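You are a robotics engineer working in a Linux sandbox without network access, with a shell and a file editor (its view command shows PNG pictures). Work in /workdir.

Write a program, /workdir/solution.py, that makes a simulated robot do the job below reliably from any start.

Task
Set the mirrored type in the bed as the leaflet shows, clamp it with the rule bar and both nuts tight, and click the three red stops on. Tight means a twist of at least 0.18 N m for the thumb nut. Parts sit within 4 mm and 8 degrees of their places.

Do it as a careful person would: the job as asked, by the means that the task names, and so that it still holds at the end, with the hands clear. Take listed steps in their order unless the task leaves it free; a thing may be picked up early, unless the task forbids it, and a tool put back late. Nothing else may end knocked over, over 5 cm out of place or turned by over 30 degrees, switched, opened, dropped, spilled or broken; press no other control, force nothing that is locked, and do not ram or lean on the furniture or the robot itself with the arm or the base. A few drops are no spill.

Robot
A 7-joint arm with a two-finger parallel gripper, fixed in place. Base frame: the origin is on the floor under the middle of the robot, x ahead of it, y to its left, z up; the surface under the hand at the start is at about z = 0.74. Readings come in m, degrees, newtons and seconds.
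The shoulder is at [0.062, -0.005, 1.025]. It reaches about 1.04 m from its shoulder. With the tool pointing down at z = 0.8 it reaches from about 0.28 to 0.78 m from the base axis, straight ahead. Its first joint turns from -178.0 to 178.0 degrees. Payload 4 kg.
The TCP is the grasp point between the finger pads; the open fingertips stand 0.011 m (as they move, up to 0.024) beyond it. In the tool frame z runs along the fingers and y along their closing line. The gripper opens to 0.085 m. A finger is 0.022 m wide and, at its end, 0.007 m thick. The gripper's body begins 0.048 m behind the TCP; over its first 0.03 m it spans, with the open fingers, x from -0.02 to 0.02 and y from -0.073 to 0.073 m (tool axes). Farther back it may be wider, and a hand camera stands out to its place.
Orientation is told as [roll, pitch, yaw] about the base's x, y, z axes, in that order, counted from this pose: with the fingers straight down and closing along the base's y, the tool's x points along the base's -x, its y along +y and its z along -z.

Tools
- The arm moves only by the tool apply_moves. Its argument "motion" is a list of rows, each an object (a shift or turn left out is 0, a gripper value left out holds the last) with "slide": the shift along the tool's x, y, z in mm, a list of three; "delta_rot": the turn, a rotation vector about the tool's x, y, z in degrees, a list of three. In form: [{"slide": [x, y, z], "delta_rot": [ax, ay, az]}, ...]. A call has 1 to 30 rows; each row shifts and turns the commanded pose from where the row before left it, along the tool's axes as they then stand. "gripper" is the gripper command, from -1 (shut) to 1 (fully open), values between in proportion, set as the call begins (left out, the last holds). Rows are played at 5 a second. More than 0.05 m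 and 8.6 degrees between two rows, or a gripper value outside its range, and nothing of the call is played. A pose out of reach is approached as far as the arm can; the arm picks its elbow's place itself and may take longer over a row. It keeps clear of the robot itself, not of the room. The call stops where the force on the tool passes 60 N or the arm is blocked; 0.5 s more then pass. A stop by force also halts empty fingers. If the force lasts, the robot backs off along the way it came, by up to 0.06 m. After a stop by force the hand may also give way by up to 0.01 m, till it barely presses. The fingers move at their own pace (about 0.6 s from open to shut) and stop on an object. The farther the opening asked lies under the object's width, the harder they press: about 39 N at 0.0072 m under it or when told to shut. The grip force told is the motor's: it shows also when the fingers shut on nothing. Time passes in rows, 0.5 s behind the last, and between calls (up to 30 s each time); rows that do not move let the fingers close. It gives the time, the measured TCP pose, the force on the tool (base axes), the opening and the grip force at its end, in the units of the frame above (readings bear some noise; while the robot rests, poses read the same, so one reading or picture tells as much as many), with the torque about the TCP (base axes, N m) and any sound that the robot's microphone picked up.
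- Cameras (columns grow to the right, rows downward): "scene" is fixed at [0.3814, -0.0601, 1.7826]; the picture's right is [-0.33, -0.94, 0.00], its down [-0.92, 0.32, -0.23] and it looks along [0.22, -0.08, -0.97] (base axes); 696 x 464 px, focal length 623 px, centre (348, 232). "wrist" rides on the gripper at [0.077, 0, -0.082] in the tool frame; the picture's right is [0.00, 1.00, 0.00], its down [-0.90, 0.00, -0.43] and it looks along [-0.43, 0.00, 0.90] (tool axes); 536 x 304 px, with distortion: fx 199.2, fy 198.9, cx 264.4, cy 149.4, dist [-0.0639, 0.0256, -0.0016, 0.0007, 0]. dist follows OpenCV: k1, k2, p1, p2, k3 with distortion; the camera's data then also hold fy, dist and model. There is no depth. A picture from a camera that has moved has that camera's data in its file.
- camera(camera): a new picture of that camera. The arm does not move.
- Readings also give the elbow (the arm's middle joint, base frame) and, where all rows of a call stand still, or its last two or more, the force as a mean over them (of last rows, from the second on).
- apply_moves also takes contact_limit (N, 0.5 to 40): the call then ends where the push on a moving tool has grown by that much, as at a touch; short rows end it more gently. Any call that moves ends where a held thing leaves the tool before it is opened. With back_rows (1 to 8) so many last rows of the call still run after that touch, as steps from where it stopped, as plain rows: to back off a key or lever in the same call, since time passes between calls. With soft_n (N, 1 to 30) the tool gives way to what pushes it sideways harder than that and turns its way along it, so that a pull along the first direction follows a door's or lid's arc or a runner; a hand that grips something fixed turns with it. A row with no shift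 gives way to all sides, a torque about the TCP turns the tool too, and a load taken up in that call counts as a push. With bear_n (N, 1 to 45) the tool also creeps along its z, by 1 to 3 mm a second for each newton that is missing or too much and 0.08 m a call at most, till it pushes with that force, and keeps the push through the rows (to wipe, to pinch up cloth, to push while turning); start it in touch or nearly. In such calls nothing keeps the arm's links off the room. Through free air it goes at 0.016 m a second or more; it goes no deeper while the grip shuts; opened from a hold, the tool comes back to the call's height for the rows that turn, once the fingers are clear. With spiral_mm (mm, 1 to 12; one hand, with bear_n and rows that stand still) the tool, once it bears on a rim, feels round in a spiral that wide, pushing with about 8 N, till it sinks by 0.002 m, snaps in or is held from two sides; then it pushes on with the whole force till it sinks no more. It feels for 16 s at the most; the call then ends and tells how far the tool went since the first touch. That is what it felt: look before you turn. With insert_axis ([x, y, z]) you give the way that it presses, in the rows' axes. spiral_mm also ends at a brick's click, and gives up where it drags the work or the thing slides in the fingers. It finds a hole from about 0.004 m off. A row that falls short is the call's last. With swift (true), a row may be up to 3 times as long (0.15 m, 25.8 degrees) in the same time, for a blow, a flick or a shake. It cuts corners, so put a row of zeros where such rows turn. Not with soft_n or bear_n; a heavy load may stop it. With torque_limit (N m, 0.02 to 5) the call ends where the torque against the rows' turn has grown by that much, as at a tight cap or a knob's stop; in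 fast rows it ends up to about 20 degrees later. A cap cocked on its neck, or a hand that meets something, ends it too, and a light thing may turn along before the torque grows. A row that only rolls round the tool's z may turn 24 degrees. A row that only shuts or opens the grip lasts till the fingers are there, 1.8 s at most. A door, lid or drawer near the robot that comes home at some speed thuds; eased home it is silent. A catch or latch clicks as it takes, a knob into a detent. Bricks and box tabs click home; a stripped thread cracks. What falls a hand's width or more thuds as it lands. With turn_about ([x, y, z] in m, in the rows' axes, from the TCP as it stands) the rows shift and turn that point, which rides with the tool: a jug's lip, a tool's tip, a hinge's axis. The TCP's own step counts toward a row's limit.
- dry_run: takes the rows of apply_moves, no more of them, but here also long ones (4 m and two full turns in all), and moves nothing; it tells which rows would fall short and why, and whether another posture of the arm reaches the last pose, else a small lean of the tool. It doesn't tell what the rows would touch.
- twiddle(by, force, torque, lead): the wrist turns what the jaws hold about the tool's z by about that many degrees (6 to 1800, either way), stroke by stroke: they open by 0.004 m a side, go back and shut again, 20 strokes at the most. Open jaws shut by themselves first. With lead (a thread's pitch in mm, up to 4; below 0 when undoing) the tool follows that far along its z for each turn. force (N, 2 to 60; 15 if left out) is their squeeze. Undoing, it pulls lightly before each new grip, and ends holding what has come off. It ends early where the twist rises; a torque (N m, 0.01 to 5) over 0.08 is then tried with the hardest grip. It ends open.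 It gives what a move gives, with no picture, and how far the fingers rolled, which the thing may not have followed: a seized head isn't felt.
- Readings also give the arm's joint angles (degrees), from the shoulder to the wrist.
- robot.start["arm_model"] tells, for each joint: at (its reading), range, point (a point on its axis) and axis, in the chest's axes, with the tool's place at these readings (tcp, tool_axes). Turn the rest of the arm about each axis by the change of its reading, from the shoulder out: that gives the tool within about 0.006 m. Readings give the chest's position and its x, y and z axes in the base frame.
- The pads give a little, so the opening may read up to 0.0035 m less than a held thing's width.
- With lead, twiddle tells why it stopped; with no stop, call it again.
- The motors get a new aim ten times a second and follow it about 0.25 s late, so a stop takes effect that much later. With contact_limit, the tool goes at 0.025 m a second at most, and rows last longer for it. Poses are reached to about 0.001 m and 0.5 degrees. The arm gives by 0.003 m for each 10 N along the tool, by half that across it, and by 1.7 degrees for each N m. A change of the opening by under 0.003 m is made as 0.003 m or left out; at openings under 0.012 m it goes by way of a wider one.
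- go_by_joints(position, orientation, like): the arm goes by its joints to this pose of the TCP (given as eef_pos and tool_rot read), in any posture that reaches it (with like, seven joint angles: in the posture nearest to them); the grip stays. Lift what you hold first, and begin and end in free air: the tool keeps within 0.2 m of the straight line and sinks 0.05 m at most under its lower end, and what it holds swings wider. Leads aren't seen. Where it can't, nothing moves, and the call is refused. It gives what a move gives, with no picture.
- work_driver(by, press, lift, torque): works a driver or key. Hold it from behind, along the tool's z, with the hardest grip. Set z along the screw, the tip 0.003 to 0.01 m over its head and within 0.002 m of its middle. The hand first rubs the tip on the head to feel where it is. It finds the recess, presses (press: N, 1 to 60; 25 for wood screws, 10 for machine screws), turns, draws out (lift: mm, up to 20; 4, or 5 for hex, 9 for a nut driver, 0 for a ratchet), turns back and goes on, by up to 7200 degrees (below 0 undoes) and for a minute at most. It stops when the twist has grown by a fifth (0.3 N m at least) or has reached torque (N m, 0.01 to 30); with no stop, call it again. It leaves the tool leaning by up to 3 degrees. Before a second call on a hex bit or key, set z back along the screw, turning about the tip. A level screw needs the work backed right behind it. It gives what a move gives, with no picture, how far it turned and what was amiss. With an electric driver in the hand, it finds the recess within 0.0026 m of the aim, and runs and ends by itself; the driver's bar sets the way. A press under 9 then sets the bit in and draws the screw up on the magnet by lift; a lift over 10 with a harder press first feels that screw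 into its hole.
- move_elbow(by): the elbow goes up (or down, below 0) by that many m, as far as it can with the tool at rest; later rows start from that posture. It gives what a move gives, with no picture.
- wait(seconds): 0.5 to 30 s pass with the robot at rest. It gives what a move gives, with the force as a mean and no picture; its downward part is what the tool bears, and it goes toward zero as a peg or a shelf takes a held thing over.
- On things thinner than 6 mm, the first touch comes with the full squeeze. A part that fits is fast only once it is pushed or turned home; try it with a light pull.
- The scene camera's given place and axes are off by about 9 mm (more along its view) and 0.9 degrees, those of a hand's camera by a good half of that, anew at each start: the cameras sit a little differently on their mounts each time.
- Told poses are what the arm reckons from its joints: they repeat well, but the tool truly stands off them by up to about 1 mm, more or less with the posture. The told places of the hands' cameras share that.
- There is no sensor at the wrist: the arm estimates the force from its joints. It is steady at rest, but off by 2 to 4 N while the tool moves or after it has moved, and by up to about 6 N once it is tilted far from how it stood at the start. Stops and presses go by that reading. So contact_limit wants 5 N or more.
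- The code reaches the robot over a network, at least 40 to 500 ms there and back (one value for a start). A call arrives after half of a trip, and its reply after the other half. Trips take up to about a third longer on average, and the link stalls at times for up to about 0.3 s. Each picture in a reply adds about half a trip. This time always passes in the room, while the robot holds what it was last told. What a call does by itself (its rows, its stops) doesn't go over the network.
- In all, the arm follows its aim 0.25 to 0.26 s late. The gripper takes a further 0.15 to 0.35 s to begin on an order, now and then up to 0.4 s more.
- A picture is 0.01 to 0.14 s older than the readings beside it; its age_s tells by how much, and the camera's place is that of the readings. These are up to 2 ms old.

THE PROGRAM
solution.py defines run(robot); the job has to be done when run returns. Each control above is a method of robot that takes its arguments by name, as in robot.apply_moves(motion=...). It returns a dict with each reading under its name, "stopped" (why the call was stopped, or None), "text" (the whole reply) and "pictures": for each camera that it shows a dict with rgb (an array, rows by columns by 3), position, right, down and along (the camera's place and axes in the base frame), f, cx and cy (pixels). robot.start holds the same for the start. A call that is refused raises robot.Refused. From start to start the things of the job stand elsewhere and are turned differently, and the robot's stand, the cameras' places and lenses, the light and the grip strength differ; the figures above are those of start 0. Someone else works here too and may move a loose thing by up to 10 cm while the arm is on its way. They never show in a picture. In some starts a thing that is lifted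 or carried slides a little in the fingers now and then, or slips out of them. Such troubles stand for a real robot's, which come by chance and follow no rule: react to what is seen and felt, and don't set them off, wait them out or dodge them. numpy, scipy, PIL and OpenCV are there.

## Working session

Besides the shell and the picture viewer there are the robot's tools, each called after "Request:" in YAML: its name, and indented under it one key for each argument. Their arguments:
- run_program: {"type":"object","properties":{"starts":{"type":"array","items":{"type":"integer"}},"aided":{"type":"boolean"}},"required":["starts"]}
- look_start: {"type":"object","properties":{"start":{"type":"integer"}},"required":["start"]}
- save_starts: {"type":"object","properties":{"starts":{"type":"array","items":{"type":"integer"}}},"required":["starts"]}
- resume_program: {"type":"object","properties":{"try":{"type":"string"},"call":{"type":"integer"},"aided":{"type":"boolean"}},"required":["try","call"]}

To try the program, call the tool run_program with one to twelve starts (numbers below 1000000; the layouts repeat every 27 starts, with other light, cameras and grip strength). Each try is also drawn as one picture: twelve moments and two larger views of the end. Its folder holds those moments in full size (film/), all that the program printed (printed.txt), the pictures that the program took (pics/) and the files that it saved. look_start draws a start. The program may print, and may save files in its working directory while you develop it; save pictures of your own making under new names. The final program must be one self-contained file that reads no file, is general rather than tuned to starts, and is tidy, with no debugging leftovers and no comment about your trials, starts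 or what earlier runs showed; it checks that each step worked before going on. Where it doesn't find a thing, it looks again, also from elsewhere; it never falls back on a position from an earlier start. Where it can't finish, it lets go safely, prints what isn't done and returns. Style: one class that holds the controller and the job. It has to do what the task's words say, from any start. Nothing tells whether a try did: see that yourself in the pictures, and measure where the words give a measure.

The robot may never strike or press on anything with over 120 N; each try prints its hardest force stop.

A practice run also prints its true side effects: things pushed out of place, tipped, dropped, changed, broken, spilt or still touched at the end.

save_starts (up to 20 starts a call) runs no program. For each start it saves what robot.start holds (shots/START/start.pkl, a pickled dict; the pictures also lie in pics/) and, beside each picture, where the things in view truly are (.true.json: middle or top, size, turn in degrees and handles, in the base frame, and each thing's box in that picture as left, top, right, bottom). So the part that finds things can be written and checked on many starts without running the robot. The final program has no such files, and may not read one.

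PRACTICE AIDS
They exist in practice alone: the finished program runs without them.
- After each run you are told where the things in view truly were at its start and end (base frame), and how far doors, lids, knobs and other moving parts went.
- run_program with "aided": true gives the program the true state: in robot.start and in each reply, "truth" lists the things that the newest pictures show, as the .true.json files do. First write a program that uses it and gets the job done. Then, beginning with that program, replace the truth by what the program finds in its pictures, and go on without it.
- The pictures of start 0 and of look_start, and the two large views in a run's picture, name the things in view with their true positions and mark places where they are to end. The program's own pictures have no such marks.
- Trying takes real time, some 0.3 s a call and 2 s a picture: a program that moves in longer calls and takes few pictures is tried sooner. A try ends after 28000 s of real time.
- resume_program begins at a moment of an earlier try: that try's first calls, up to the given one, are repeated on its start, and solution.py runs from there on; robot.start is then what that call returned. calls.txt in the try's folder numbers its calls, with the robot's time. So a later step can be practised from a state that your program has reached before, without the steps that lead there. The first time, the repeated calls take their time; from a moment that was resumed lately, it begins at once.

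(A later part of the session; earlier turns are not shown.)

Request:
run_program:
  starts: [225,226,227,228,229,230,231,232,233,234,235,236]

```text
start 225: the program ran to its end; ended at 1604 s after 759 calls; force stops 0; side effects: none; picture: runs/036_start225/film.png
truly, at the start (base frame, m): type bed middle [0.508, 0.159, 0.764], turned -172.0 degrees; letter n block middle [0.595, 0.52, 0.752], turned -180.0 degrees; letter i block middle [0.513, 0.45, 0.761], turned -90.0 degrees; letter g block middle [0.647, -0.06, 0.761], turned 148.0 degrees; letter h block middle [0.647, 0.396, 0.761], turned -150.0 degrees; letter t block middle [0.596, 0.34, 0.761], turned 90.0 degrees; star block middle [0.679, 0.055, 0.761], turned -132.0 degrees; letter o block middle [0.45, 0.343, 0.758], turned 149.0 degrees; letter w block middle [0.671, 0.512, 0.757], turned -168.0 degrees; letter l block middle [0.578, 0.434, 0.761], turned 106.0 degrees; moon block middle [0.43, 0.425, 0.747], turned 166.0 degrees; brass rule bar middle [0.741, -0.002, 0.754], turned 88.0 degrees; thumb nut middle [0.565, -0.052, 0.754], turned 145.0 degrees; thumb nut middle [0.47, -0.085, 0.754], turned -26.0 degrees; lay stop middle [0.472, 0.013, 0.756], turned -168.0 degrees; lay stop middle [0.552, 0.002, 0.756], turned 142.0 degrees
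truly, at the end (base frame, m): type bed middle [0.508, 0.16, 0.764], turned -173.0 degrees; letter n block middle [0.47, 0.119, 0.768], turned 7.0 degrees; letter i block middle [0.489, 0.121, 0.768], turned -173.0 degrees; letter g block middle [0.507, 0.123, 0.768], turned -173.0 degrees; letter h block middle [0.532, 0.126, 0.769], turned -173.0 degrees; letter t block middle [0.555, 0.13, 0.769], turned -173.0 degrees; star block middle [0.456, 0.189, 0.768], turned -173.0 degrees; letter o block middle [0.477, 0.192, 0.768], turned 7.0 degrees; letter w block middle [0.507, 0.196, 0.768], turned -173.0 degrees; letter l block middle [0.534, 0.199, 0.769], turned -173.0 degrees; moon block middle [0.55, 0.201, 0.769], turned -173.0 degrees; brass rule bar middle [0.507, 0.159, 0.771], turned -173.0 degrees; thumb nut middle [0.599, 0.171, 0.773], turned 146.0 degrees; thumb nut middle [0.416, 0.148, 0.773], turned -11.0 degrees; lay stop middle [0.534, 0.236, 0.772], turned -129.0 degrees; lay stop middle [0.463, 0.227, 0.772], turned -70.0 degrees
The type is set and clamped, and the stops are on.

start 226: the program ran to its end; ended at 1802 s after 771 calls; force stops 0; side effects: none; picture: runs/036_start226/film.png
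truly, at the start (base frame, m): type bed middle [0.534, -0.048, 0.764], turned 1.0 degrees; letter n block middle [0.655, 0.231, 0.761], turned 13.0 degrees; letter i block middle [0.603, 0.315, 0.752], turned -104.0 degrees; letter g block middle [0.585, -0.323, 0.761], turned -35.0 degrees; letter h block middle [0.478, 0.185, 0.752], turned 167.0 degrees; letter t block middle [0.515, 0.097, 0.761], turned 141.0 degrees; star block middle [0.759, 0.152, 0.761], turned -156.0 degrees; letter o block middle [0.663, 0.312, 0.752], turned -99.0 degrees; letter w block middle [0.785, 0.233, 0.759], turned -93.0 degrees; letter l block middle [0.699, 0.252, 0.761], turned 8.0 degrees; moon block middle [0.537, 0.324, 0.747], turned -41.0 degrees; brass rule bar middle [0.775, 0.005, 0.764], turned -111.0 degrees; thumb nut middle [0.677, -0.32, 0.754], turned 58.0 degrees; thumb nut middle [0.634, -0.169, 0.754], turned -92.0 degrees; lay stop middle [0.497, -0.203, 0.747], turned -162.0 degrees; lay stop middle [0.624, -0.211, 0.756], turned -51.0 degrees
truly, at the end (base frame, m): type bed middle [0.535, -0.048, 0.764], turned 1.0 degrees; letter n block middle [0.578, -0.011, 0.768], turned 1.0 degrees; letter i block middle [0.558, -0.011, 0.768], turned 1.0 degrees; letter g block middle [0.539, -0.012, 0.768], turned 1.0 degrees; letter h block middle [0.515, -0.012, 0.768], turned 1.0 degrees; letter t block middle [0.491, -0.013, 0.769], turned 1.0 degrees; star block middle [0.584, -0.082, 0.768], turned 1.0 degrees; letter o block middle [0.563, -0.083, 0.768], turned 1.0 degrees; letter w block middle [0.532, -0.084, 0.768], turned 1.0 degrees; letter l block middle [0.506, -0.084, 0.769], turned 1.0 degrees; moon block middle [0.489, -0.085, 0.769],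 turned 1.0 degrees; brass rule bar middle [0.535, -0.047, 0.771], turned -179.0 degrees; thumb nut middle [0.443, -0.05, 0.773], turned -75.0 degrees; thumb nut middle [0.627, -0.046, 0.773], turned -163.0 degrees; lay stop middle [0.573, -0.119, 0.772], turned 67.0 degrees; lay stop middle [0.456, 0.005, 0.772], turned -37.0 degrees
The type is set and clamped, and the stops are on.

start 227: the program ran to its end; ended at 1638 s after 728 calls; force stops 0; side effects: none; picture: runs/036_start227/film.png
truly, at the start (base frame, m): type bed middle [0.482, 0.078, 0.764], turned 25.0 degrees; letter n block middle [0.445, 0.239, 0.757], turned -75.0 degrees; letter i block middle [0.709, 0.358, 0.761], turned -119.0 degrees; letter g block middle [0.494, -0.094, 0.761], turned 95.0 degrees; letter h block middle [0.609, 0.239, 0.761], turned 108.0 degrees; letter t block middle [0.666, 0.421, 0.752], turned 177.0 degrees; star block middle [0.76, 0.226, 0.752], turned 175.0 degrees; letter o block middle [0.553, 0.348, 0.761], turned 92.0 degrees; letter w block middle [0.459, 0.298, 0.761], turned 63.0 degrees; letter l block middle [0.614, 0.383, 0.761], turned -121.0 degrees; moon block middle [0.532, 0.423, 0.752], turned -161.0 degrees; brass rule bar middle [0.701, 0.075, 0.766], turned -90.0 degrees; thumb nut middle [0.665, -0.073, 0.754], turned -179.0 degrees; thumb nut middle [0.546, -0.274, 0.745], turned 105.0 degrees; lay stop middle [0.472, -0.165, 0.756], turned 103.0 degrees; lay stop middle [0.651, 0.045, 0.756], turned 11.0 degrees
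truly, at the end (base frame, m): type bed middle [0.483, 0.079, 0.764], turned 25.0 degrees; letter n block middle [0.507, 0.129, 0.768], turned -155.0 degrees; letter i block middle [0.489, 0.121, 0.768], turned -155.0 degrees; letter g block middle [0.472, 0.114, 0.768], turned 25.0 degrees; letter h block middle [0.45, 0.103, 0.769], turned -155.0 degrees; letter t block middle [0.428, 0.093, 0.769], turned 24.0 degrees; star block middle [0.541, 0.066, 0.768], turned 25.0 degrees; letter o block middle [0.521, 0.057, 0.768], turned 25.0 degrees; letter w block middle [0.494, 0.045, 0.768], turned 25.0 degrees; letter l block middle [0.469, 0.034, 0.769], turned 25.0 degrees; moon block middle [0.454, 0.027, 0.769], turned 25.0 degrees; brass rule bar middle [0.482, 0.079, 0.771], turned 24.0 degrees; thumb nut middle [0.399, 0.04, 0.773], turned 147.0 degrees; thumb nut middle [0.566, 0.117, 0.773], turned 139.0 degrees; lay stop middle [0.48, -0.002, 0.772], turned 91.0 degrees; lay stop middle [0.545, 0.028, 0.772], turned 92.0 degrees
The type is set and clamped, and the stops are on.

start 228: the program ran to its end; ended at 1623 s after 798 calls; force stops 0; side effects: none; picture: runs/036_start228/film.png
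truly, at the start (base frame, m): type bed middle [0.553, 0.125, 0.764], turned -90.0 degrees; letter n block middle [0.516, 0.365, 0.761], turned -20.0 degrees; letter i block middle [0.716, 0.475, 0.752], turned 167.0 degrees; letter g block middle [0.604, -0.04, 0.761], turned 161.0 degrees; letter h block middle [0.547, 0.47, 0.752], turned 84.0 degrees; letter t block middle [0.617, 0.47, 0.752], turned 94.0 degrees; star block middle [0.767, 0.103, 0.752], turned 75.0 degrees; letter o block middle [0.634, 0.339, 0.761], turned -52.0 degrees; letter w block middle [0.699, 0.359, 0.761], turned -16.0 degrees; letter l block middle [0.641, 0.409, 0.761], turned 170.0 degrees; moon block middle [0.459, 0.386, 0.761], turned -156.0 degrees; brass rule bar middle [0.701, 0.125, 0.766], turned -90.0 degrees; thumb nut middle [0.542, -0.025, 0.754], turned -68.0 degrees; thumb nut middle [0.452, -0.029, 0.752], turned -82.0 degrees; lay stop middle [0.664, -0.057, 0.756], turned 83.0 degrees; lay stop middle [0.534, -0.13, 0.756], turned 176.0 degrees
truly, at the end (base frame, m): type bed middle [0.554, 0.125, 0.764], turned -90.0 degrees; letter n block middle [0.59, 0.082, 0.768], turned 90.0 degrees; letter i block middle [0.59, 0.101, 0.768], turned 90.0 degrees; letter g block middle [0.59, 0.12, 0.768], turned -90.0 degrees; letter h block middle [0.59, 0.144, 0.769], turned -90.0 degrees; letter t block middle [0.59, 0.168, 0.769], turned -90.0 degrees; star block middle [0.518, 0.077, 0.768], turned -90.0 degrees; letter o block middle [0.518, 0.099, 0.768], turned -90.0 degrees; letter w block middle [0.518, 0.129, 0.768], turned -90.0 degrees; letter l block middle [0.518, 0.156, 0.769], turned -90.0 degrees; moon block middle [0.519, 0.172, 0.769], turned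 -90.0 degrees; brass rule bar middle [0.555, 0.125, 0.771], turned 90.0 degrees; thumb nut middle [0.554, 0.217, 0.773], turned 177.0 degrees; thumb nut middle [0.554, 0.033, 0.773], turned 169.0 degrees; lay stop middle [0.482, 0.089, 0.772], turned -41.0 degrees; lay stop middle [0.482, 0.161, 0.772], turned -43.0 degrees
The type is set and clamped, and the stops are on.

start 229: the program ran to its end; ended at 1365 s after 681 calls; force stops 0; side effects: none; picture: runs/036_start229/film.png
truly, at the start (base frame, m): type bed middle [0.486, 0.01, 0.764], turned 83.0 degrees; letter n block middle [0.645, 0.063, 0.761], turned 61.0 degrees; letter i block middle [0.539, 0.304, 0.761], turned 109.0 degrees; letter g block middle [0.561, -0.22, 0.761], turned 43.0 degrees; letter h block middle [0.451, 0.236, 0.759], turned 133.0 degrees; letter t block middle [0.581, 0.194, 0.761], turned -9.0 degrees; star block middle [0.772, 0.158, 0.752], turned 176.0 degrees; letter o block middle [0.535, 0.374, 0.752], turned 140.0 degrees; letter w block middle [0.597, 0.264, 0.761], turned -176.0 degrees; letter l block middle [0.732, 0.372, 0.752], turned -103.0 degrees; moon block middle [0.648, 0.156, 0.761], turned 151.0 degrees; brass rule bar middle [0.701, 0.025, 0.766], turned -90.0 degrees; thumb nut middle [0.683, -0.206, 0.754], turned -11.0 degrees; thumb nut middle [0.65, -0.287, 0.754], turned 47.0 degrees; lay stop middle [0.517, -0.267, 0.756], turned -72.0 degrees; lay stop middle [0.476, -0.216, 0.756], turned -157.0 degrees
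truly, at the end (base frame, m): type bed middle [0.486, 0.011, 0.764], turned 82.0 degrees; letter n block middle [0.456, 0.058, 0.768], turned 82.0 degrees; letter i block middle [0.453, 0.039, 0.768], turned -98.0 degrees; letter g block middle [0.451, 0.02, 0.768], turned 82.0 degrees; letter h block middle [0.448, -0.004, 0.768], turned 82.0 degrees; letter t block middle [0.445, -0.028, 0.769], turned 82.0 degrees; star block middle [0.528, 0.054, 0.768], turned 82.0 degrees; letter o block middle [0.525, 0.032, 0.768], turned -98.0 degrees; letter w block middle [0.521, 0.002, 0.768], turned 82.0 degrees; letter l block middle [0.517, -0.024, 0.769], turned 82.0 degrees; moon block middle [0.516, -0.041, 0.769], turned 82.0 degrees; brass rule bar middle [0.486, 0.011, 0.771], turned -98.0 degrees; thumb nut middle [0.498, 0.102, 0.773], turned -84.0 degrees; thumb nut middle [0.474, -0.08, 0.773], turned 50.0 degrees; lay stop middle [0.553, -0.034, 0.772], turned -164.0 degrees; lay stop middle [0.421, -0.059, 0.772], turned 4.0 degrees
The type is set and clamped, and the stops are on.

start 230: the program ran to its end; ended at 1906 s after 1030 calls; force stops 0; side effects: none; picture: runs/036_start230/film.png
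truly, at the start (base frame, m): type bed middle [0.492, 0.134, 0.764], turned 178.0 degrees; letter n block middle [0.594, 0.459, 0.761], turned 149.0 degrees; letter i block middle [0.586, 0.523, 0.752], turned -159.0 degrees; letter g block middle [0.667, -0.169, 0.755], turned -132.0 degrees; letter h block middle [0.547, 0.381, 0.761], turned -34.0 degrees; letter t block middle [0.48, 0.4, 0.761], turned -23.0 degrees; star block middle [0.782, 0.349, 0.752], turned 159.0 degrees; letter o block middle [0.525, 0.271, 0.761], turned 96.0 degrees; letter w block middle [0.687, 0.484, 0.761], turned 7.0 degrees; letter l block middle [0.642, 0.332, 0.761], turned 15.0 degrees; moon block middle [0.506, 0.521, 0.747], turned 100.0 degrees; brass rule bar middle [0.747, -0.002, 0.755], turned 75.0 degrees; thumb nut middle [0.546, -0.041, 0.754], turned -168.0 degrees; thumb nut middle [0.549, -0.155, 0.75], turned -103.0 degrees; lay stop middle [0.553, -0.081, 0.756], turned 95.0 degrees; lay stop middle [0.615, -0.172, 0.747], turned 163.0 degrees
truly, at the end (base frame, m): type bed middle [0.492, 0.135, 0.764], turned 177.0 degrees; letter n block middle [0.447, 0.101, 0.768], turned -3.0 degrees; letter i block middle [0.467, 0.1, 0.768], turned -3.0 degrees; letter g block middle [0.485, 0.099, 0.768], turned 177.0 degrees; letter h block middle [0.51, 0.098, 0.769], turned -3.0 degrees; letter t block middle [0.533, 0.097, 0.769], turned 177.0 degrees; star block middle [0.446, 0.172, 0.768], turned 177.0 degrees; letter o block middle [0.467, 0.171, 0.768], turned -3.0 degrees; letter w block middle [0.498, 0.17, 0.768], turned 177.0 degrees; letter l block middle [0.524, 0.169, 0.769], turned 178.0 degrees; moon block middle [0.541, 0.168, 0.769], turned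 178.0 degrees; brass rule bar middle [0.492, 0.134, 0.771], turned -3.0 degrees; thumb nut middle [0.584, 0.13, 0.773], turned 172.0 degrees; thumb nut middle [0.4, 0.139, 0.773], turned -21.0 degrees; lay stop middle [0.567, 0.076, 0.772], turned 174.0 degrees; lay stop middle [0.459, 0.208, 0.772], turned 137.0 degrees
The type is set and clamped, and the stops are on.

start 231: the program ran to its end; ended at 1434 s after 732 calls; force stops 0; side effects: none; picture: runs/036_start231/film.png
truly, at the start (base frame, m): type bed middle [0.517, 0.113, 0.764], turned -16.0 degrees; letter n block middle [0.651, 0.312, 0.761], turned 15.0 degrees; letter i block middle [0.601, 0.388, 0.761], turned -180.0 degrees; letter g block middle [0.54, -0.055, 0.761], turned -70.0 degrees; letter h block middle [0.727, 0.345, 0.761], turned -62.0 degrees; letter t block middle [0.575, 0.475, 0.751], turned -92.0 degrees; star block middle [0.751, 0.242, 0.752], turned -125.0 degrees; letter o block middle [0.483, 0.308, 0.761], turned 80.0 degrees; letter w block middle [0.699, 0.466, 0.756], turned -99.0 degrees; letter l block middle [0.632, 0.399, 0.761], turned -174.0 degrees; moon block middle [0.581, 0.325, 0.761], turned -84.0 degrees; brass rule bar middle [0.696, 0.069, 0.766], turned 91.0 degrees; thumb nut middle [0.57, -0.129, 0.754], turned -2.0 degrees; thumb nut middle [0.664, -0.161, 0.754], turned 144.0 degrees; lay stop middle [0.51, -0.179, 0.756], turned 147.0 degrees; lay stop middle [0.661, -0.215, 0.747], turned 87.0 degrees
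truly, at the end (base frame, m): type bed middle [0.519, 0.113, 0.764], turned -16.0 degrees; letter n block middle [0.57, 0.136, 0.768], turned -16.0 degrees; letter i block middle [0.551, 0.141, 0.768], turned 164.0 degrees; letter g block middle [0.533, 0.146, 0.768], turned -16.0 degrees; letter h block middle [0.51, 0.153, 0.768], turned 164.0 degrees; letter t block middle [0.487, 0.159, 0.769], turned -16.0 degrees; star block middle [0.555, 0.065, 0.768], turned -16.0 degrees; letter o block middle [0.534, 0.071, 0.768], turned -16.0 degrees; letter w block middle [0.505, 0.08, 0.768], turned -16.0 degrees; letter l block middle [0.479, 0.087, 0.769], turned -16.0 degrees; moon block middle [0.464, 0.092, 0.769], turned -16.0 degrees; brass rule bar middle [0.519, 0.113, 0.771], turned 164.0 degrees; thumb nut middle [0.607, 0.088, 0.773], turned -69.0 degrees; thumb nut middle [0.43, 0.138, 0.773], turned 90.0 degrees; lay stop middle [0.459, 0.187, 0.772], turned -19.0 degrees; lay stop middle [0.464, 0.054, 0.772], turned 75.0 degrees
The type is set and clamped, and the stops are on.

start 232: the program ran to its end; ended at 1602 s after 688 calls; force stops 0; side effects: none; picture: runs/036_start232/film.png
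truly, at the start (base frame, m): type bed middle [0.512, 0.125, 0.764], turned 179.0 degrees; letter n block middle [0.659, 0.249, 0.761], turned -2.0 degrees; letter i block middle [0.664, 0.188, 0.761], turned -19.0 degrees; letter g block middle [0.563, -0.133, 0.761], turned -10.0 degrees; letter h block middle [0.494, 0.422, 0.752], turned -47.0 degrees; letter t block middle [0.705, 0.315, 0.761], turned -60.0 degrees; star block middle [0.72, 0.233, 0.761], turned 55.0 degrees; letter o block middle [0.743, 0.37, 0.756], turned 172.0 degrees; letter w block middle [0.672, 0.417, 0.756], turned -156.0 degrees; letter l block middle [0.586, 0.425, 0.752], turned -167.0 degrees; moon block middle [0.479, 0.305, 0.761], turned -99.0 degrees; brass rule bar middle [0.703, -0.023, 0.764], turned -74.0 degrees; thumb nut middle [0.614, -0.041, 0.754], turned -80.0 degrees; thumb nut middle [0.587, -0.239, 0.754], turned 102.0 degrees; lay stop middle [0.603, 0.004, 0.756], turned -129.0 degrees; lay stop middle [0.715, -0.158, 0.756], turned -163.0 degrees
truly, at the end (base frame, m): type bed middle [0.512, 0.126, 0.764], turned 178.0 degrees; letter n block middle [0.468, 0.091, 0.768], turned -2.0 degrees; letter i block middle [0.487, 0.09, 0.768], turned -2.0 degrees; letter g block middle [0.506, 0.09, 0.768], turned 178.0 degrees; letter h block middle [0.53, 0.089, 0.769], turned 178.0 degrees; letter t block middle [0.554, 0.089, 0.769], turned 178.0 degrees; star block middle [0.465, 0.163, 0.768], turned 178.0 degrees; letter o block middle [0.486, 0.162, 0.768], turned 178.0 degrees; letter w block middle [0.517, 0.161, 0.768], turned 178.0 degrees; letter l block middle [0.543, 0.16, 0.769], turned 178.0 degrees; moon block middle [0.56, 0.16, 0.769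], turned 178.0 degrees; brass rule bar middle [0.512, 0.125, 0.771], turned 178.0 degrees; thumb nut middle [0.42, 0.128, 0.773], turned 153.0 degrees; thumb nut middle [0.604, 0.123, 0.773], turned -165.0 degrees; lay stop middle [0.55, 0.197, 0.772], turned -104.0 degrees; lay stop middle [0.588, 0.069, 0.772], turned 166.0 degrees
The type is set and clamped, and the stops are on.

start 233: the program ran to its end; ended at 1484 s after 704 calls; force stops 0; side effects: none; picture: runs/036_start233/film.png
truly, at the start (base frame, m): type bed middle [0.459, 0.124, 0.764], turned -39.0 degrees; letter n block middle [0.745, 0.371, 0.756], turned -9.0 degrees; letter i block middle [0.555, 0.468, 0.752], turned 106.0 degrees; letter g block middle [0.673, -0.189, 0.761], turned 159.0 degrees; letter h block middle [0.647, 0.223, 0.761], turned -171.0 degrees; letter t block middle [0.61, 0.357, 0.761], turned -37.0 degrees; star block middle [0.762, 0.283, 0.752], turned 70.0 degrees; letter o block middle [0.677, 0.349, 0.761], turned -2.0 degrees; letter w block middle [0.714, 0.458, 0.757], turned 173.0 degrees; letter l block middle [0.644, 0.274, 0.761], turned 97.0 degrees; moon block middle [0.529, 0.313, 0.761], turned 104.0 degrees; brass rule bar middle [0.719, 0.06, 0.766], turned -80.0 degrees; thumb nut middle [0.581, -0.072, 0.754], turned 152.0 degrees; thumb nut middle [0.586, -0.211, 0.745], turned 26.0 degrees; lay stop middle [0.563, -0.128, 0.756], turned -156.0 degrees; lay stop middle [0.502, -0.17, 0.756], turned -101.0 degrees
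truly, at the end (base frame, m): type bed middle [0.46, 0.123, 0.764], turned -39.0 degrees; letter n block middle [0.516, 0.124, 0.768], turned 140.0 degrees; letter i block middle [0.501, 0.136, 0.768], turned 140.0 degrees; letter g block middle [0.487, 0.148, 0.768], turned -39.0 degrees; letter h block middle [0.467, 0.163, 0.768], turned 141.0 degrees; letter t block middle [0.449, 0.179, 0.769], turned -39.0 degrees; star block middle [0.474, 0.065, 0.768], turned -40.0 degrees; letter o block middle [0.457, 0.079, 0.768], turned -40.0 degrees; letter w block middle [0.434, 0.098, 0.768], turned -39.0 degrees; letter l block middle [0.413, 0.115, 0.768], turned -39.0 degrees; moon block middle [0.4, 0.126, 0.768], turned -39.0 degrees; brass rule bar middle [0.46, 0.124, 0.771], turned -40.0 degrees; thumb nut middle [0.389, 0.182, 0.773], turned 163.0 degrees; thumb nut middle [0.531, 0.065, 0.773], turned 68.0 degrees; lay stop middle [0.442, 0.045, 0.772], turned 26.0 degrees; lay stop middle [0.434, 0.215, 0.772], turned -176.0 degrees
The type is set and clamped, and the stops are on.

start 234: the program ran to its end; ended at 1637 s after 873 calls; force stops 0; side effects: none; picture: runs/036_start234/film.png
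truly, at the start (base frame, m): type bed middle [0.541, 0.115, 0.764], turned 84.0 degrees; letter n block middle [0.545, 0.392, 0.761], turned -29.0 degrees; letter i block middle [0.509, 0.467, 0.752], turned 84.0 degrees; letter g block middle [0.578, -0.165, 0.761], turned 135.0 degrees; letter h block middle [0.759, 0.428, 0.752], turned -13.0 degrees; letter t block middle [0.473, 0.369, 0.761], turned -80.0 degrees; star block middle [0.711, 0.324, 0.761], turned -110.0 degrees; letter o block middle [0.527, 0.32, 0.761], turned 67.0 degrees; letter w block middle [0.678, 0.405, 0.761], turned -90.0 degrees; letter l block middle [0.592, 0.473, 0.752], turned 161.0 degrees; moon block middle [0.618, 0.396, 0.761], turned 63.0 degrees; brass rule bar middle [0.701, 0.125, 0.766], turned -90.0 degrees; thumb nut middle [0.587, -0.036, 0.754], turned -176.0 degrees; thumb nut middle [0.461, -0.088, 0.754], turned 89.0 degrees; lay stop middle [0.42, -0.051, 0.747], turned -11.0 degrees; lay stop middle [0.644, -0.045, 0.756], turned 71.0 degrees
truly, at the end (base frame, m): type bed middle [0.541, 0.116, 0.764], turned 84.0 degrees; letter n block middle [0.511, 0.163, 0.768], turned -96.0 degrees; letter i block middle [0.508, 0.143, 0.768], turned -96.0 degrees; letter g block middle [0.506, 0.125, 0.768], turned 84.0 degrees; letter h block middle [0.504, 0.101, 0.768], turned 84.0 degrees; letter t block middle [0.501, 0.077, 0.769], turned 84.0 degrees; star block middle [0.582, 0.16, 0.768], turned 84.0 degrees; letter o block middle [0.58, 0.138, 0.768], turned -96.0 degrees; letter w block middle [0.576, 0.108, 0.768], turned 84.0 degrees; letter l block middle [0.573, 0.081, 0.769], turned 84.0 degrees; moon block middle [0.572, 0.065, 0.769], turned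 84.0 degrees; brass rule bar middle [0.541, 0.116, 0.771], turned -96.0 degrees; thumb nut middle [0.531, 0.024, 0.773], turned -178.0 degrees; thumb nut middle [0.552, 0.207, 0.773], turned 15.0 degrees; lay stop middle [0.609, 0.072, 0.772], turned -32.0 degrees; lay stop middle [0.617, 0.144, 0.772], turned -160.0 degrees
The type is set and clamped, and the stops are on.

start 235: the program ran to its end; ended at 1875 s after 762 calls; force stops 0; side effects: none; picture: runs/036_start235/film.png
truly, at the start (base frame, m): type bed middle [0.553, 0.075, 0.764], turned -90.0 degrees; letter n block middle [0.643, 0.422, 0.752], turned 94.0 degrees; letter i block middle [0.558, 0.424, 0.752], turned 60.0 degrees; letter g block middle [0.695, -0.266, 0.752], turned -81.0 degrees; letter h block middle [0.708, 0.308, 0.761], turned 81.0 degrees; letter t block middle [0.534, 0.245, 0.761], turned -46.0 degrees; star block middle [0.752, 0.236, 0.748], turned -32.0 degrees; letter o block middle [0.533, 0.374, 0.761], turned 101.0 degrees; letter w block middle [0.65, 0.287, 0.761], turned 8.0 degrees; letter l block middle [0.592, 0.284, 0.761], turned 41.0 degrees; moon block middle [0.448, 0.336, 0.758], turned -99.0 degrees; brass rule bar middle [0.756, 0.079, 0.749], turned -92.0 degrees; thumb nut middle [0.66, -0.193, 0.754], turned -41.0 degrees; thumb nut middle [0.642, -0.137, 0.754], turned 115.0 degrees; lay stop middle [0.52, -0.273, 0.747], turned 82.0 degrees; lay stop middle [0.629, -0.267, 0.747], turned 175.0 degrees
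truly, at the end (base frame, m): type bed middle [0.554, 0.074, 0.764], turned -90.0 degrees; letter n block middle [0.59, 0.031, 0.768], turned -90.0 degrees; letter i block middle [0.59, 0.05, 0.768], turned 90.0 degrees; letter g block middle [0.59, 0.069, 0.768], turned -90.0 degrees; letter h block middle [0.59, 0.093, 0.769], turned -90.0 degrees; letter t block middle [0.59, 0.117, 0.769], turned -90.0 degrees; star block middle [0.518, 0.026, 0.768], turned -90.0 degrees; letter o block middle [0.518, 0.047, 0.768], turned 90.0 degrees; letter w block middle [0.518, 0.078, 0.769], turned -90.0 degrees; letter l block middle [0.518, 0.105, 0.769], turned -90.0 degrees; moon block middle [0.518, 0.122, 0.769], turned -90.0 degrees; brass rule bar middle [0.555, 0.074, 0.771], turned 90.0 degrees; thumb nut middle [0.554, 0.166, 0.773], turned -21.0 degrees; thumb nut middle [0.554, -0.018, 0.773], turned -140.0 degrees; lay stop middle [0.482, 0.038, 0.772], turned -2.0 degrees; lay stop middle [0.482, 0.11, 0.772], turned -42.0 degrees
The type is set and clamped, and the stops are on.

start 236: the program ran to its end; ended at 1728 s after 842 calls; force stops 0; side effects: none; picture: runs/036_start236/film.png
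truly, at the start (base frame, m): type bed middle [0.553, 0.025, 0.764], turned -90.0 degrees; letter n block middle [0.668, 0.361, 0.757], turned 12.0 degrees; letter i block middle [0.46, 0.214, 0.761], turned -158.0 degrees; letter g block middle [0.464, -0.188, 0.761], turned 80.0 degrees; letter h block middle [0.665, 0.213, 0.761], turned 31.0 degrees; letter t block middle [0.493, 0.351, 0.759], turned 149.0 degrees; star block middle [0.774, 0.139, 0.752], turned 110.0 degrees; letter o block middle [0.604, 0.271, 0.761], turned -139.0 degrees; letter w block middle [0.678, 0.305, 0.761], turned -90.0 degrees; letter l block middle [0.576, 0.374, 0.752], turned -146.0 degrees; moon block middle [0.52, 0.219, 0.761], turned -115.0 degrees; brass rule bar middle [0.765, -0.094, 0.749], turned -100.0 degrees; thumb nut middle [0.637, -0.318, 0.745], turned 82.0 degrees; thumb nut middle [0.545, -0.315, 0.745], turned 43.0 degrees; lay stop middle [0.676, -0.322, 0.747], turned 12.0 degrees; lay stop middle [0.667, -0.15, 0.756], turned 174.0 degrees
truly, at the end (base frame, m): type bed middle [0.554, 0.025, 0.764], turned -90.0 degrees; letter n block middle [0.59, -0.018, 0.768], turned 90.0 degrees; letter i block middle [0.589, 0.001, 0.768], turned -90.0 degrees; letter g block middle [0.589, 0.02, 0.768], turned -90.0 degrees; letter h block middle [0.589, 0.044, 0.769], turned -90.0 degrees; letter t block middle [0.59, 0.068, 0.769], turned -90.0 degrees; star block middle [0.518, -0.023, 0.768], turned -90.0 degrees; letter o block middle [0.518, -0.001, 0.768], turned 90.0 degrees; letter w block middle [0.518, 0.029, 0.768], turned -90.0 degrees; letter l block middle [0.518, 0.056, 0.769], turned -90.0 degrees; moon block middle [0.518, 0.073, 0.769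], turned -90.0 degrees; brass rule bar middle [0.554, 0.025, 0.771], turned 90.0 degrees; thumb nut middle [0.553, -0.067, 0.773], turned 125.0 degrees; thumb nut middle [0.554, 0.117, 0.773], turned 83.0 degrees; lay stop middle [0.609, 0.103, 0.772], turned -120.0 degrees; lay stop middle [0.482, 0.062, 0.772], turned -112.0 degrees
The type is set and clamped, and the stops are on.
```

```bash
cd /workdir/dev; cat > ends.py <<'EOF'
import sys,glob,cv2,numpy as np
ims=[]
for d in sorted(glob.glob(f'/workdir/runs/{sys.argv[1]}_*')):
    fs=sorted(glob.glob(d+'/pics/*_wrist.png'),key=lambda f:int(f.split('/')[-1].split('_')[0]))
    row=[cv2.imread(f)[:230,110:420] for f in fs[-3:]]
    im=np.hstack(row); cv2.putText(im,d[-3:],(3,16),0,0.6,(255,0,0),2); ims.append(im)
while len(ims)%2: ims.append(0*ims[0])
cv2.imwrite('a.png',np.vstack([np.hstack(ims[i:i+2]) for i in range(0,len(ims),2)]))
EOF
python ends.py 036; ls ../runs/036_start230
```

```text
calls.txt
film
film.png
pics
printed.txt
solution.py
```

View /workdir/dev/a.png

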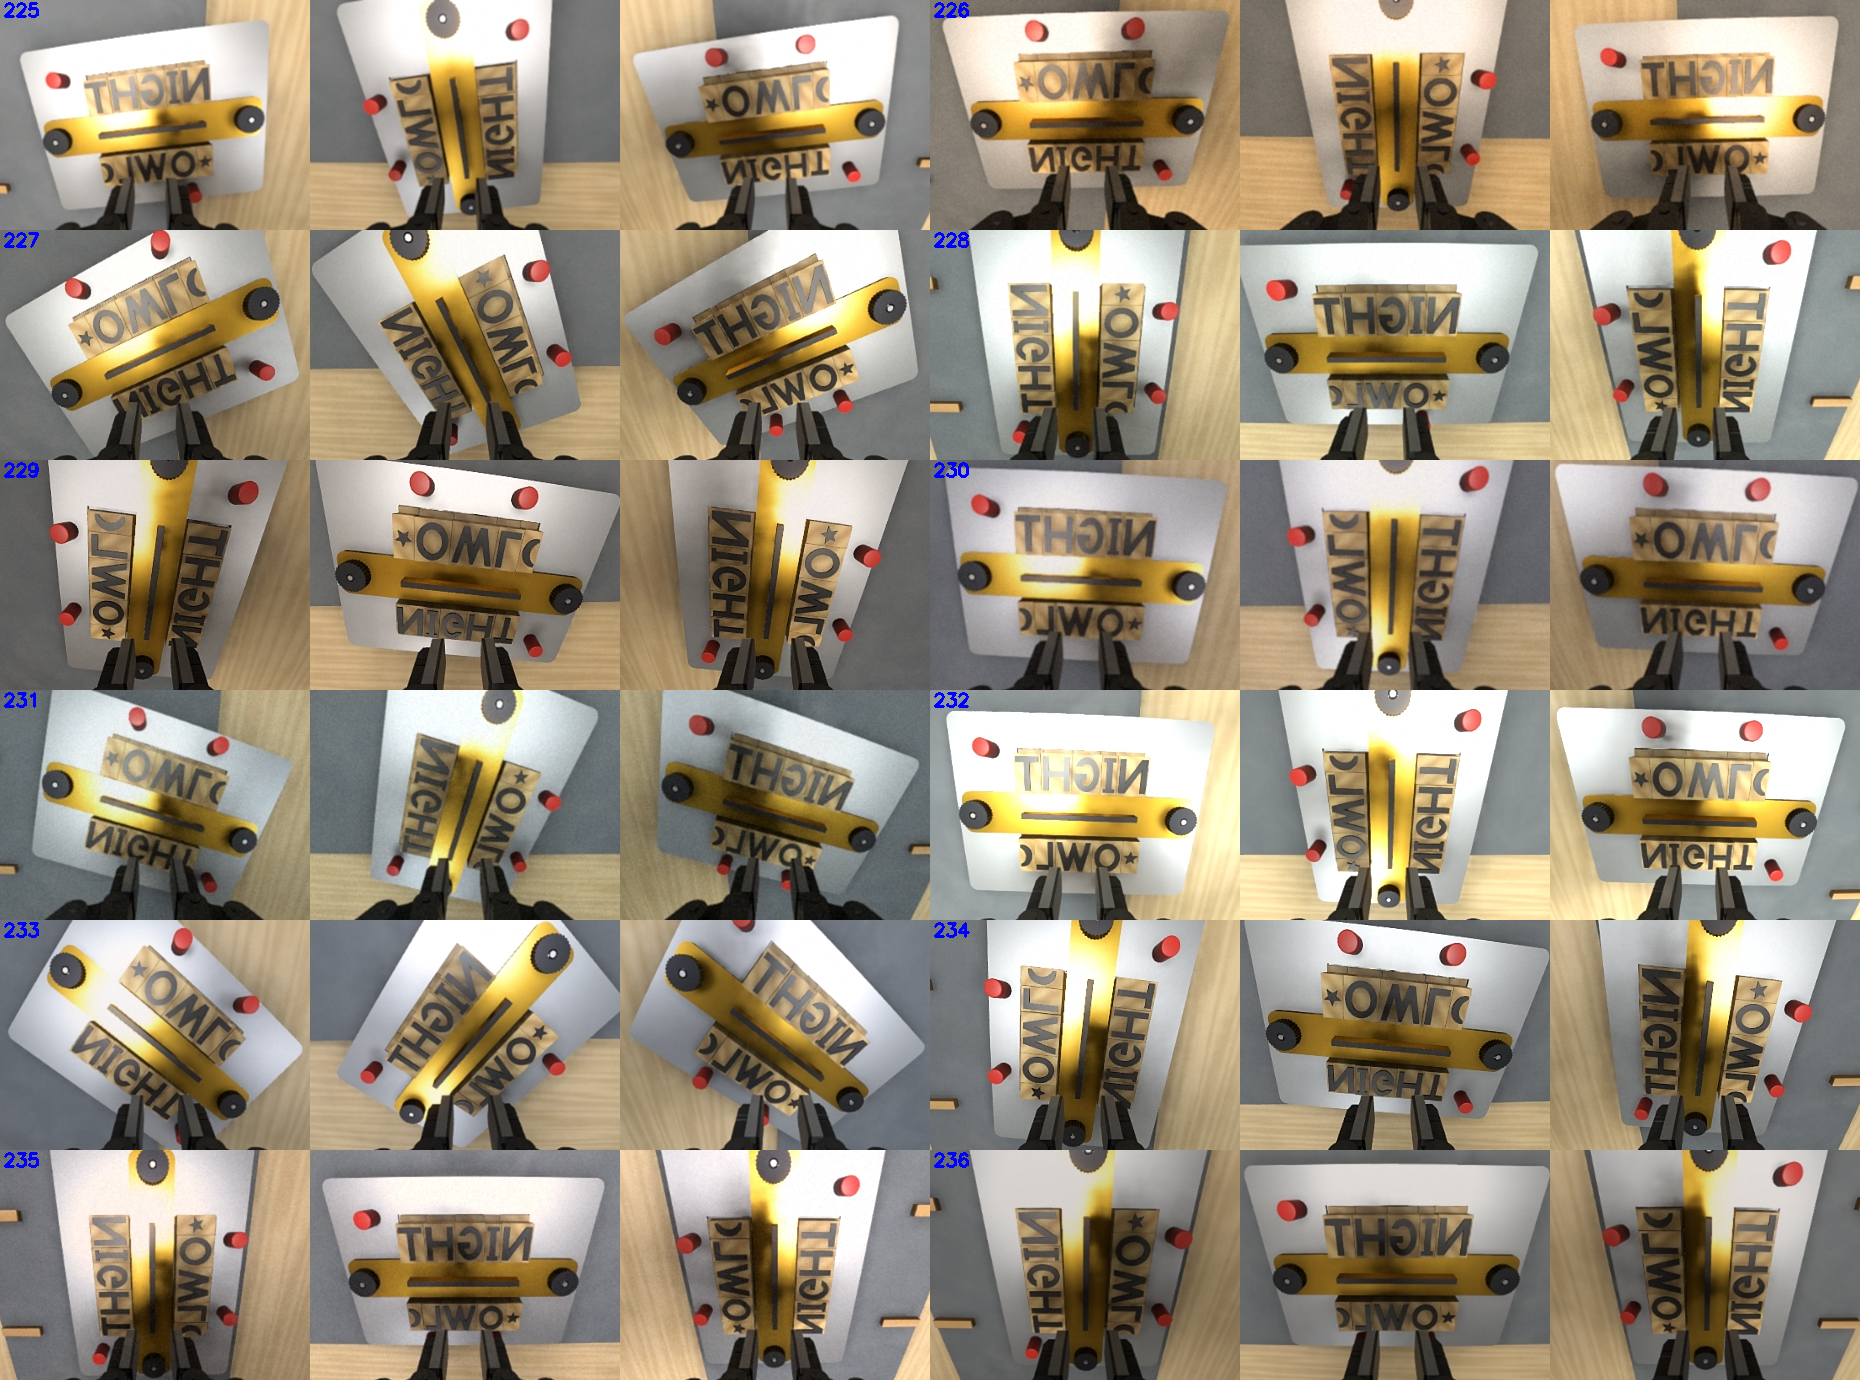

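```bash
cd /workdir; cmp solution.py dev/final_036.py && echo same; wc -l solution.py; ls runs | tail -15
```

```text
same
1642 solution.py
035_start222
035_start223
035_start224
036_start225
036_start226
036_start227
036_start228
036_start229
036_start230
036_start231
036_start232
036_start233
036_start234
036_start235
036_start236
```

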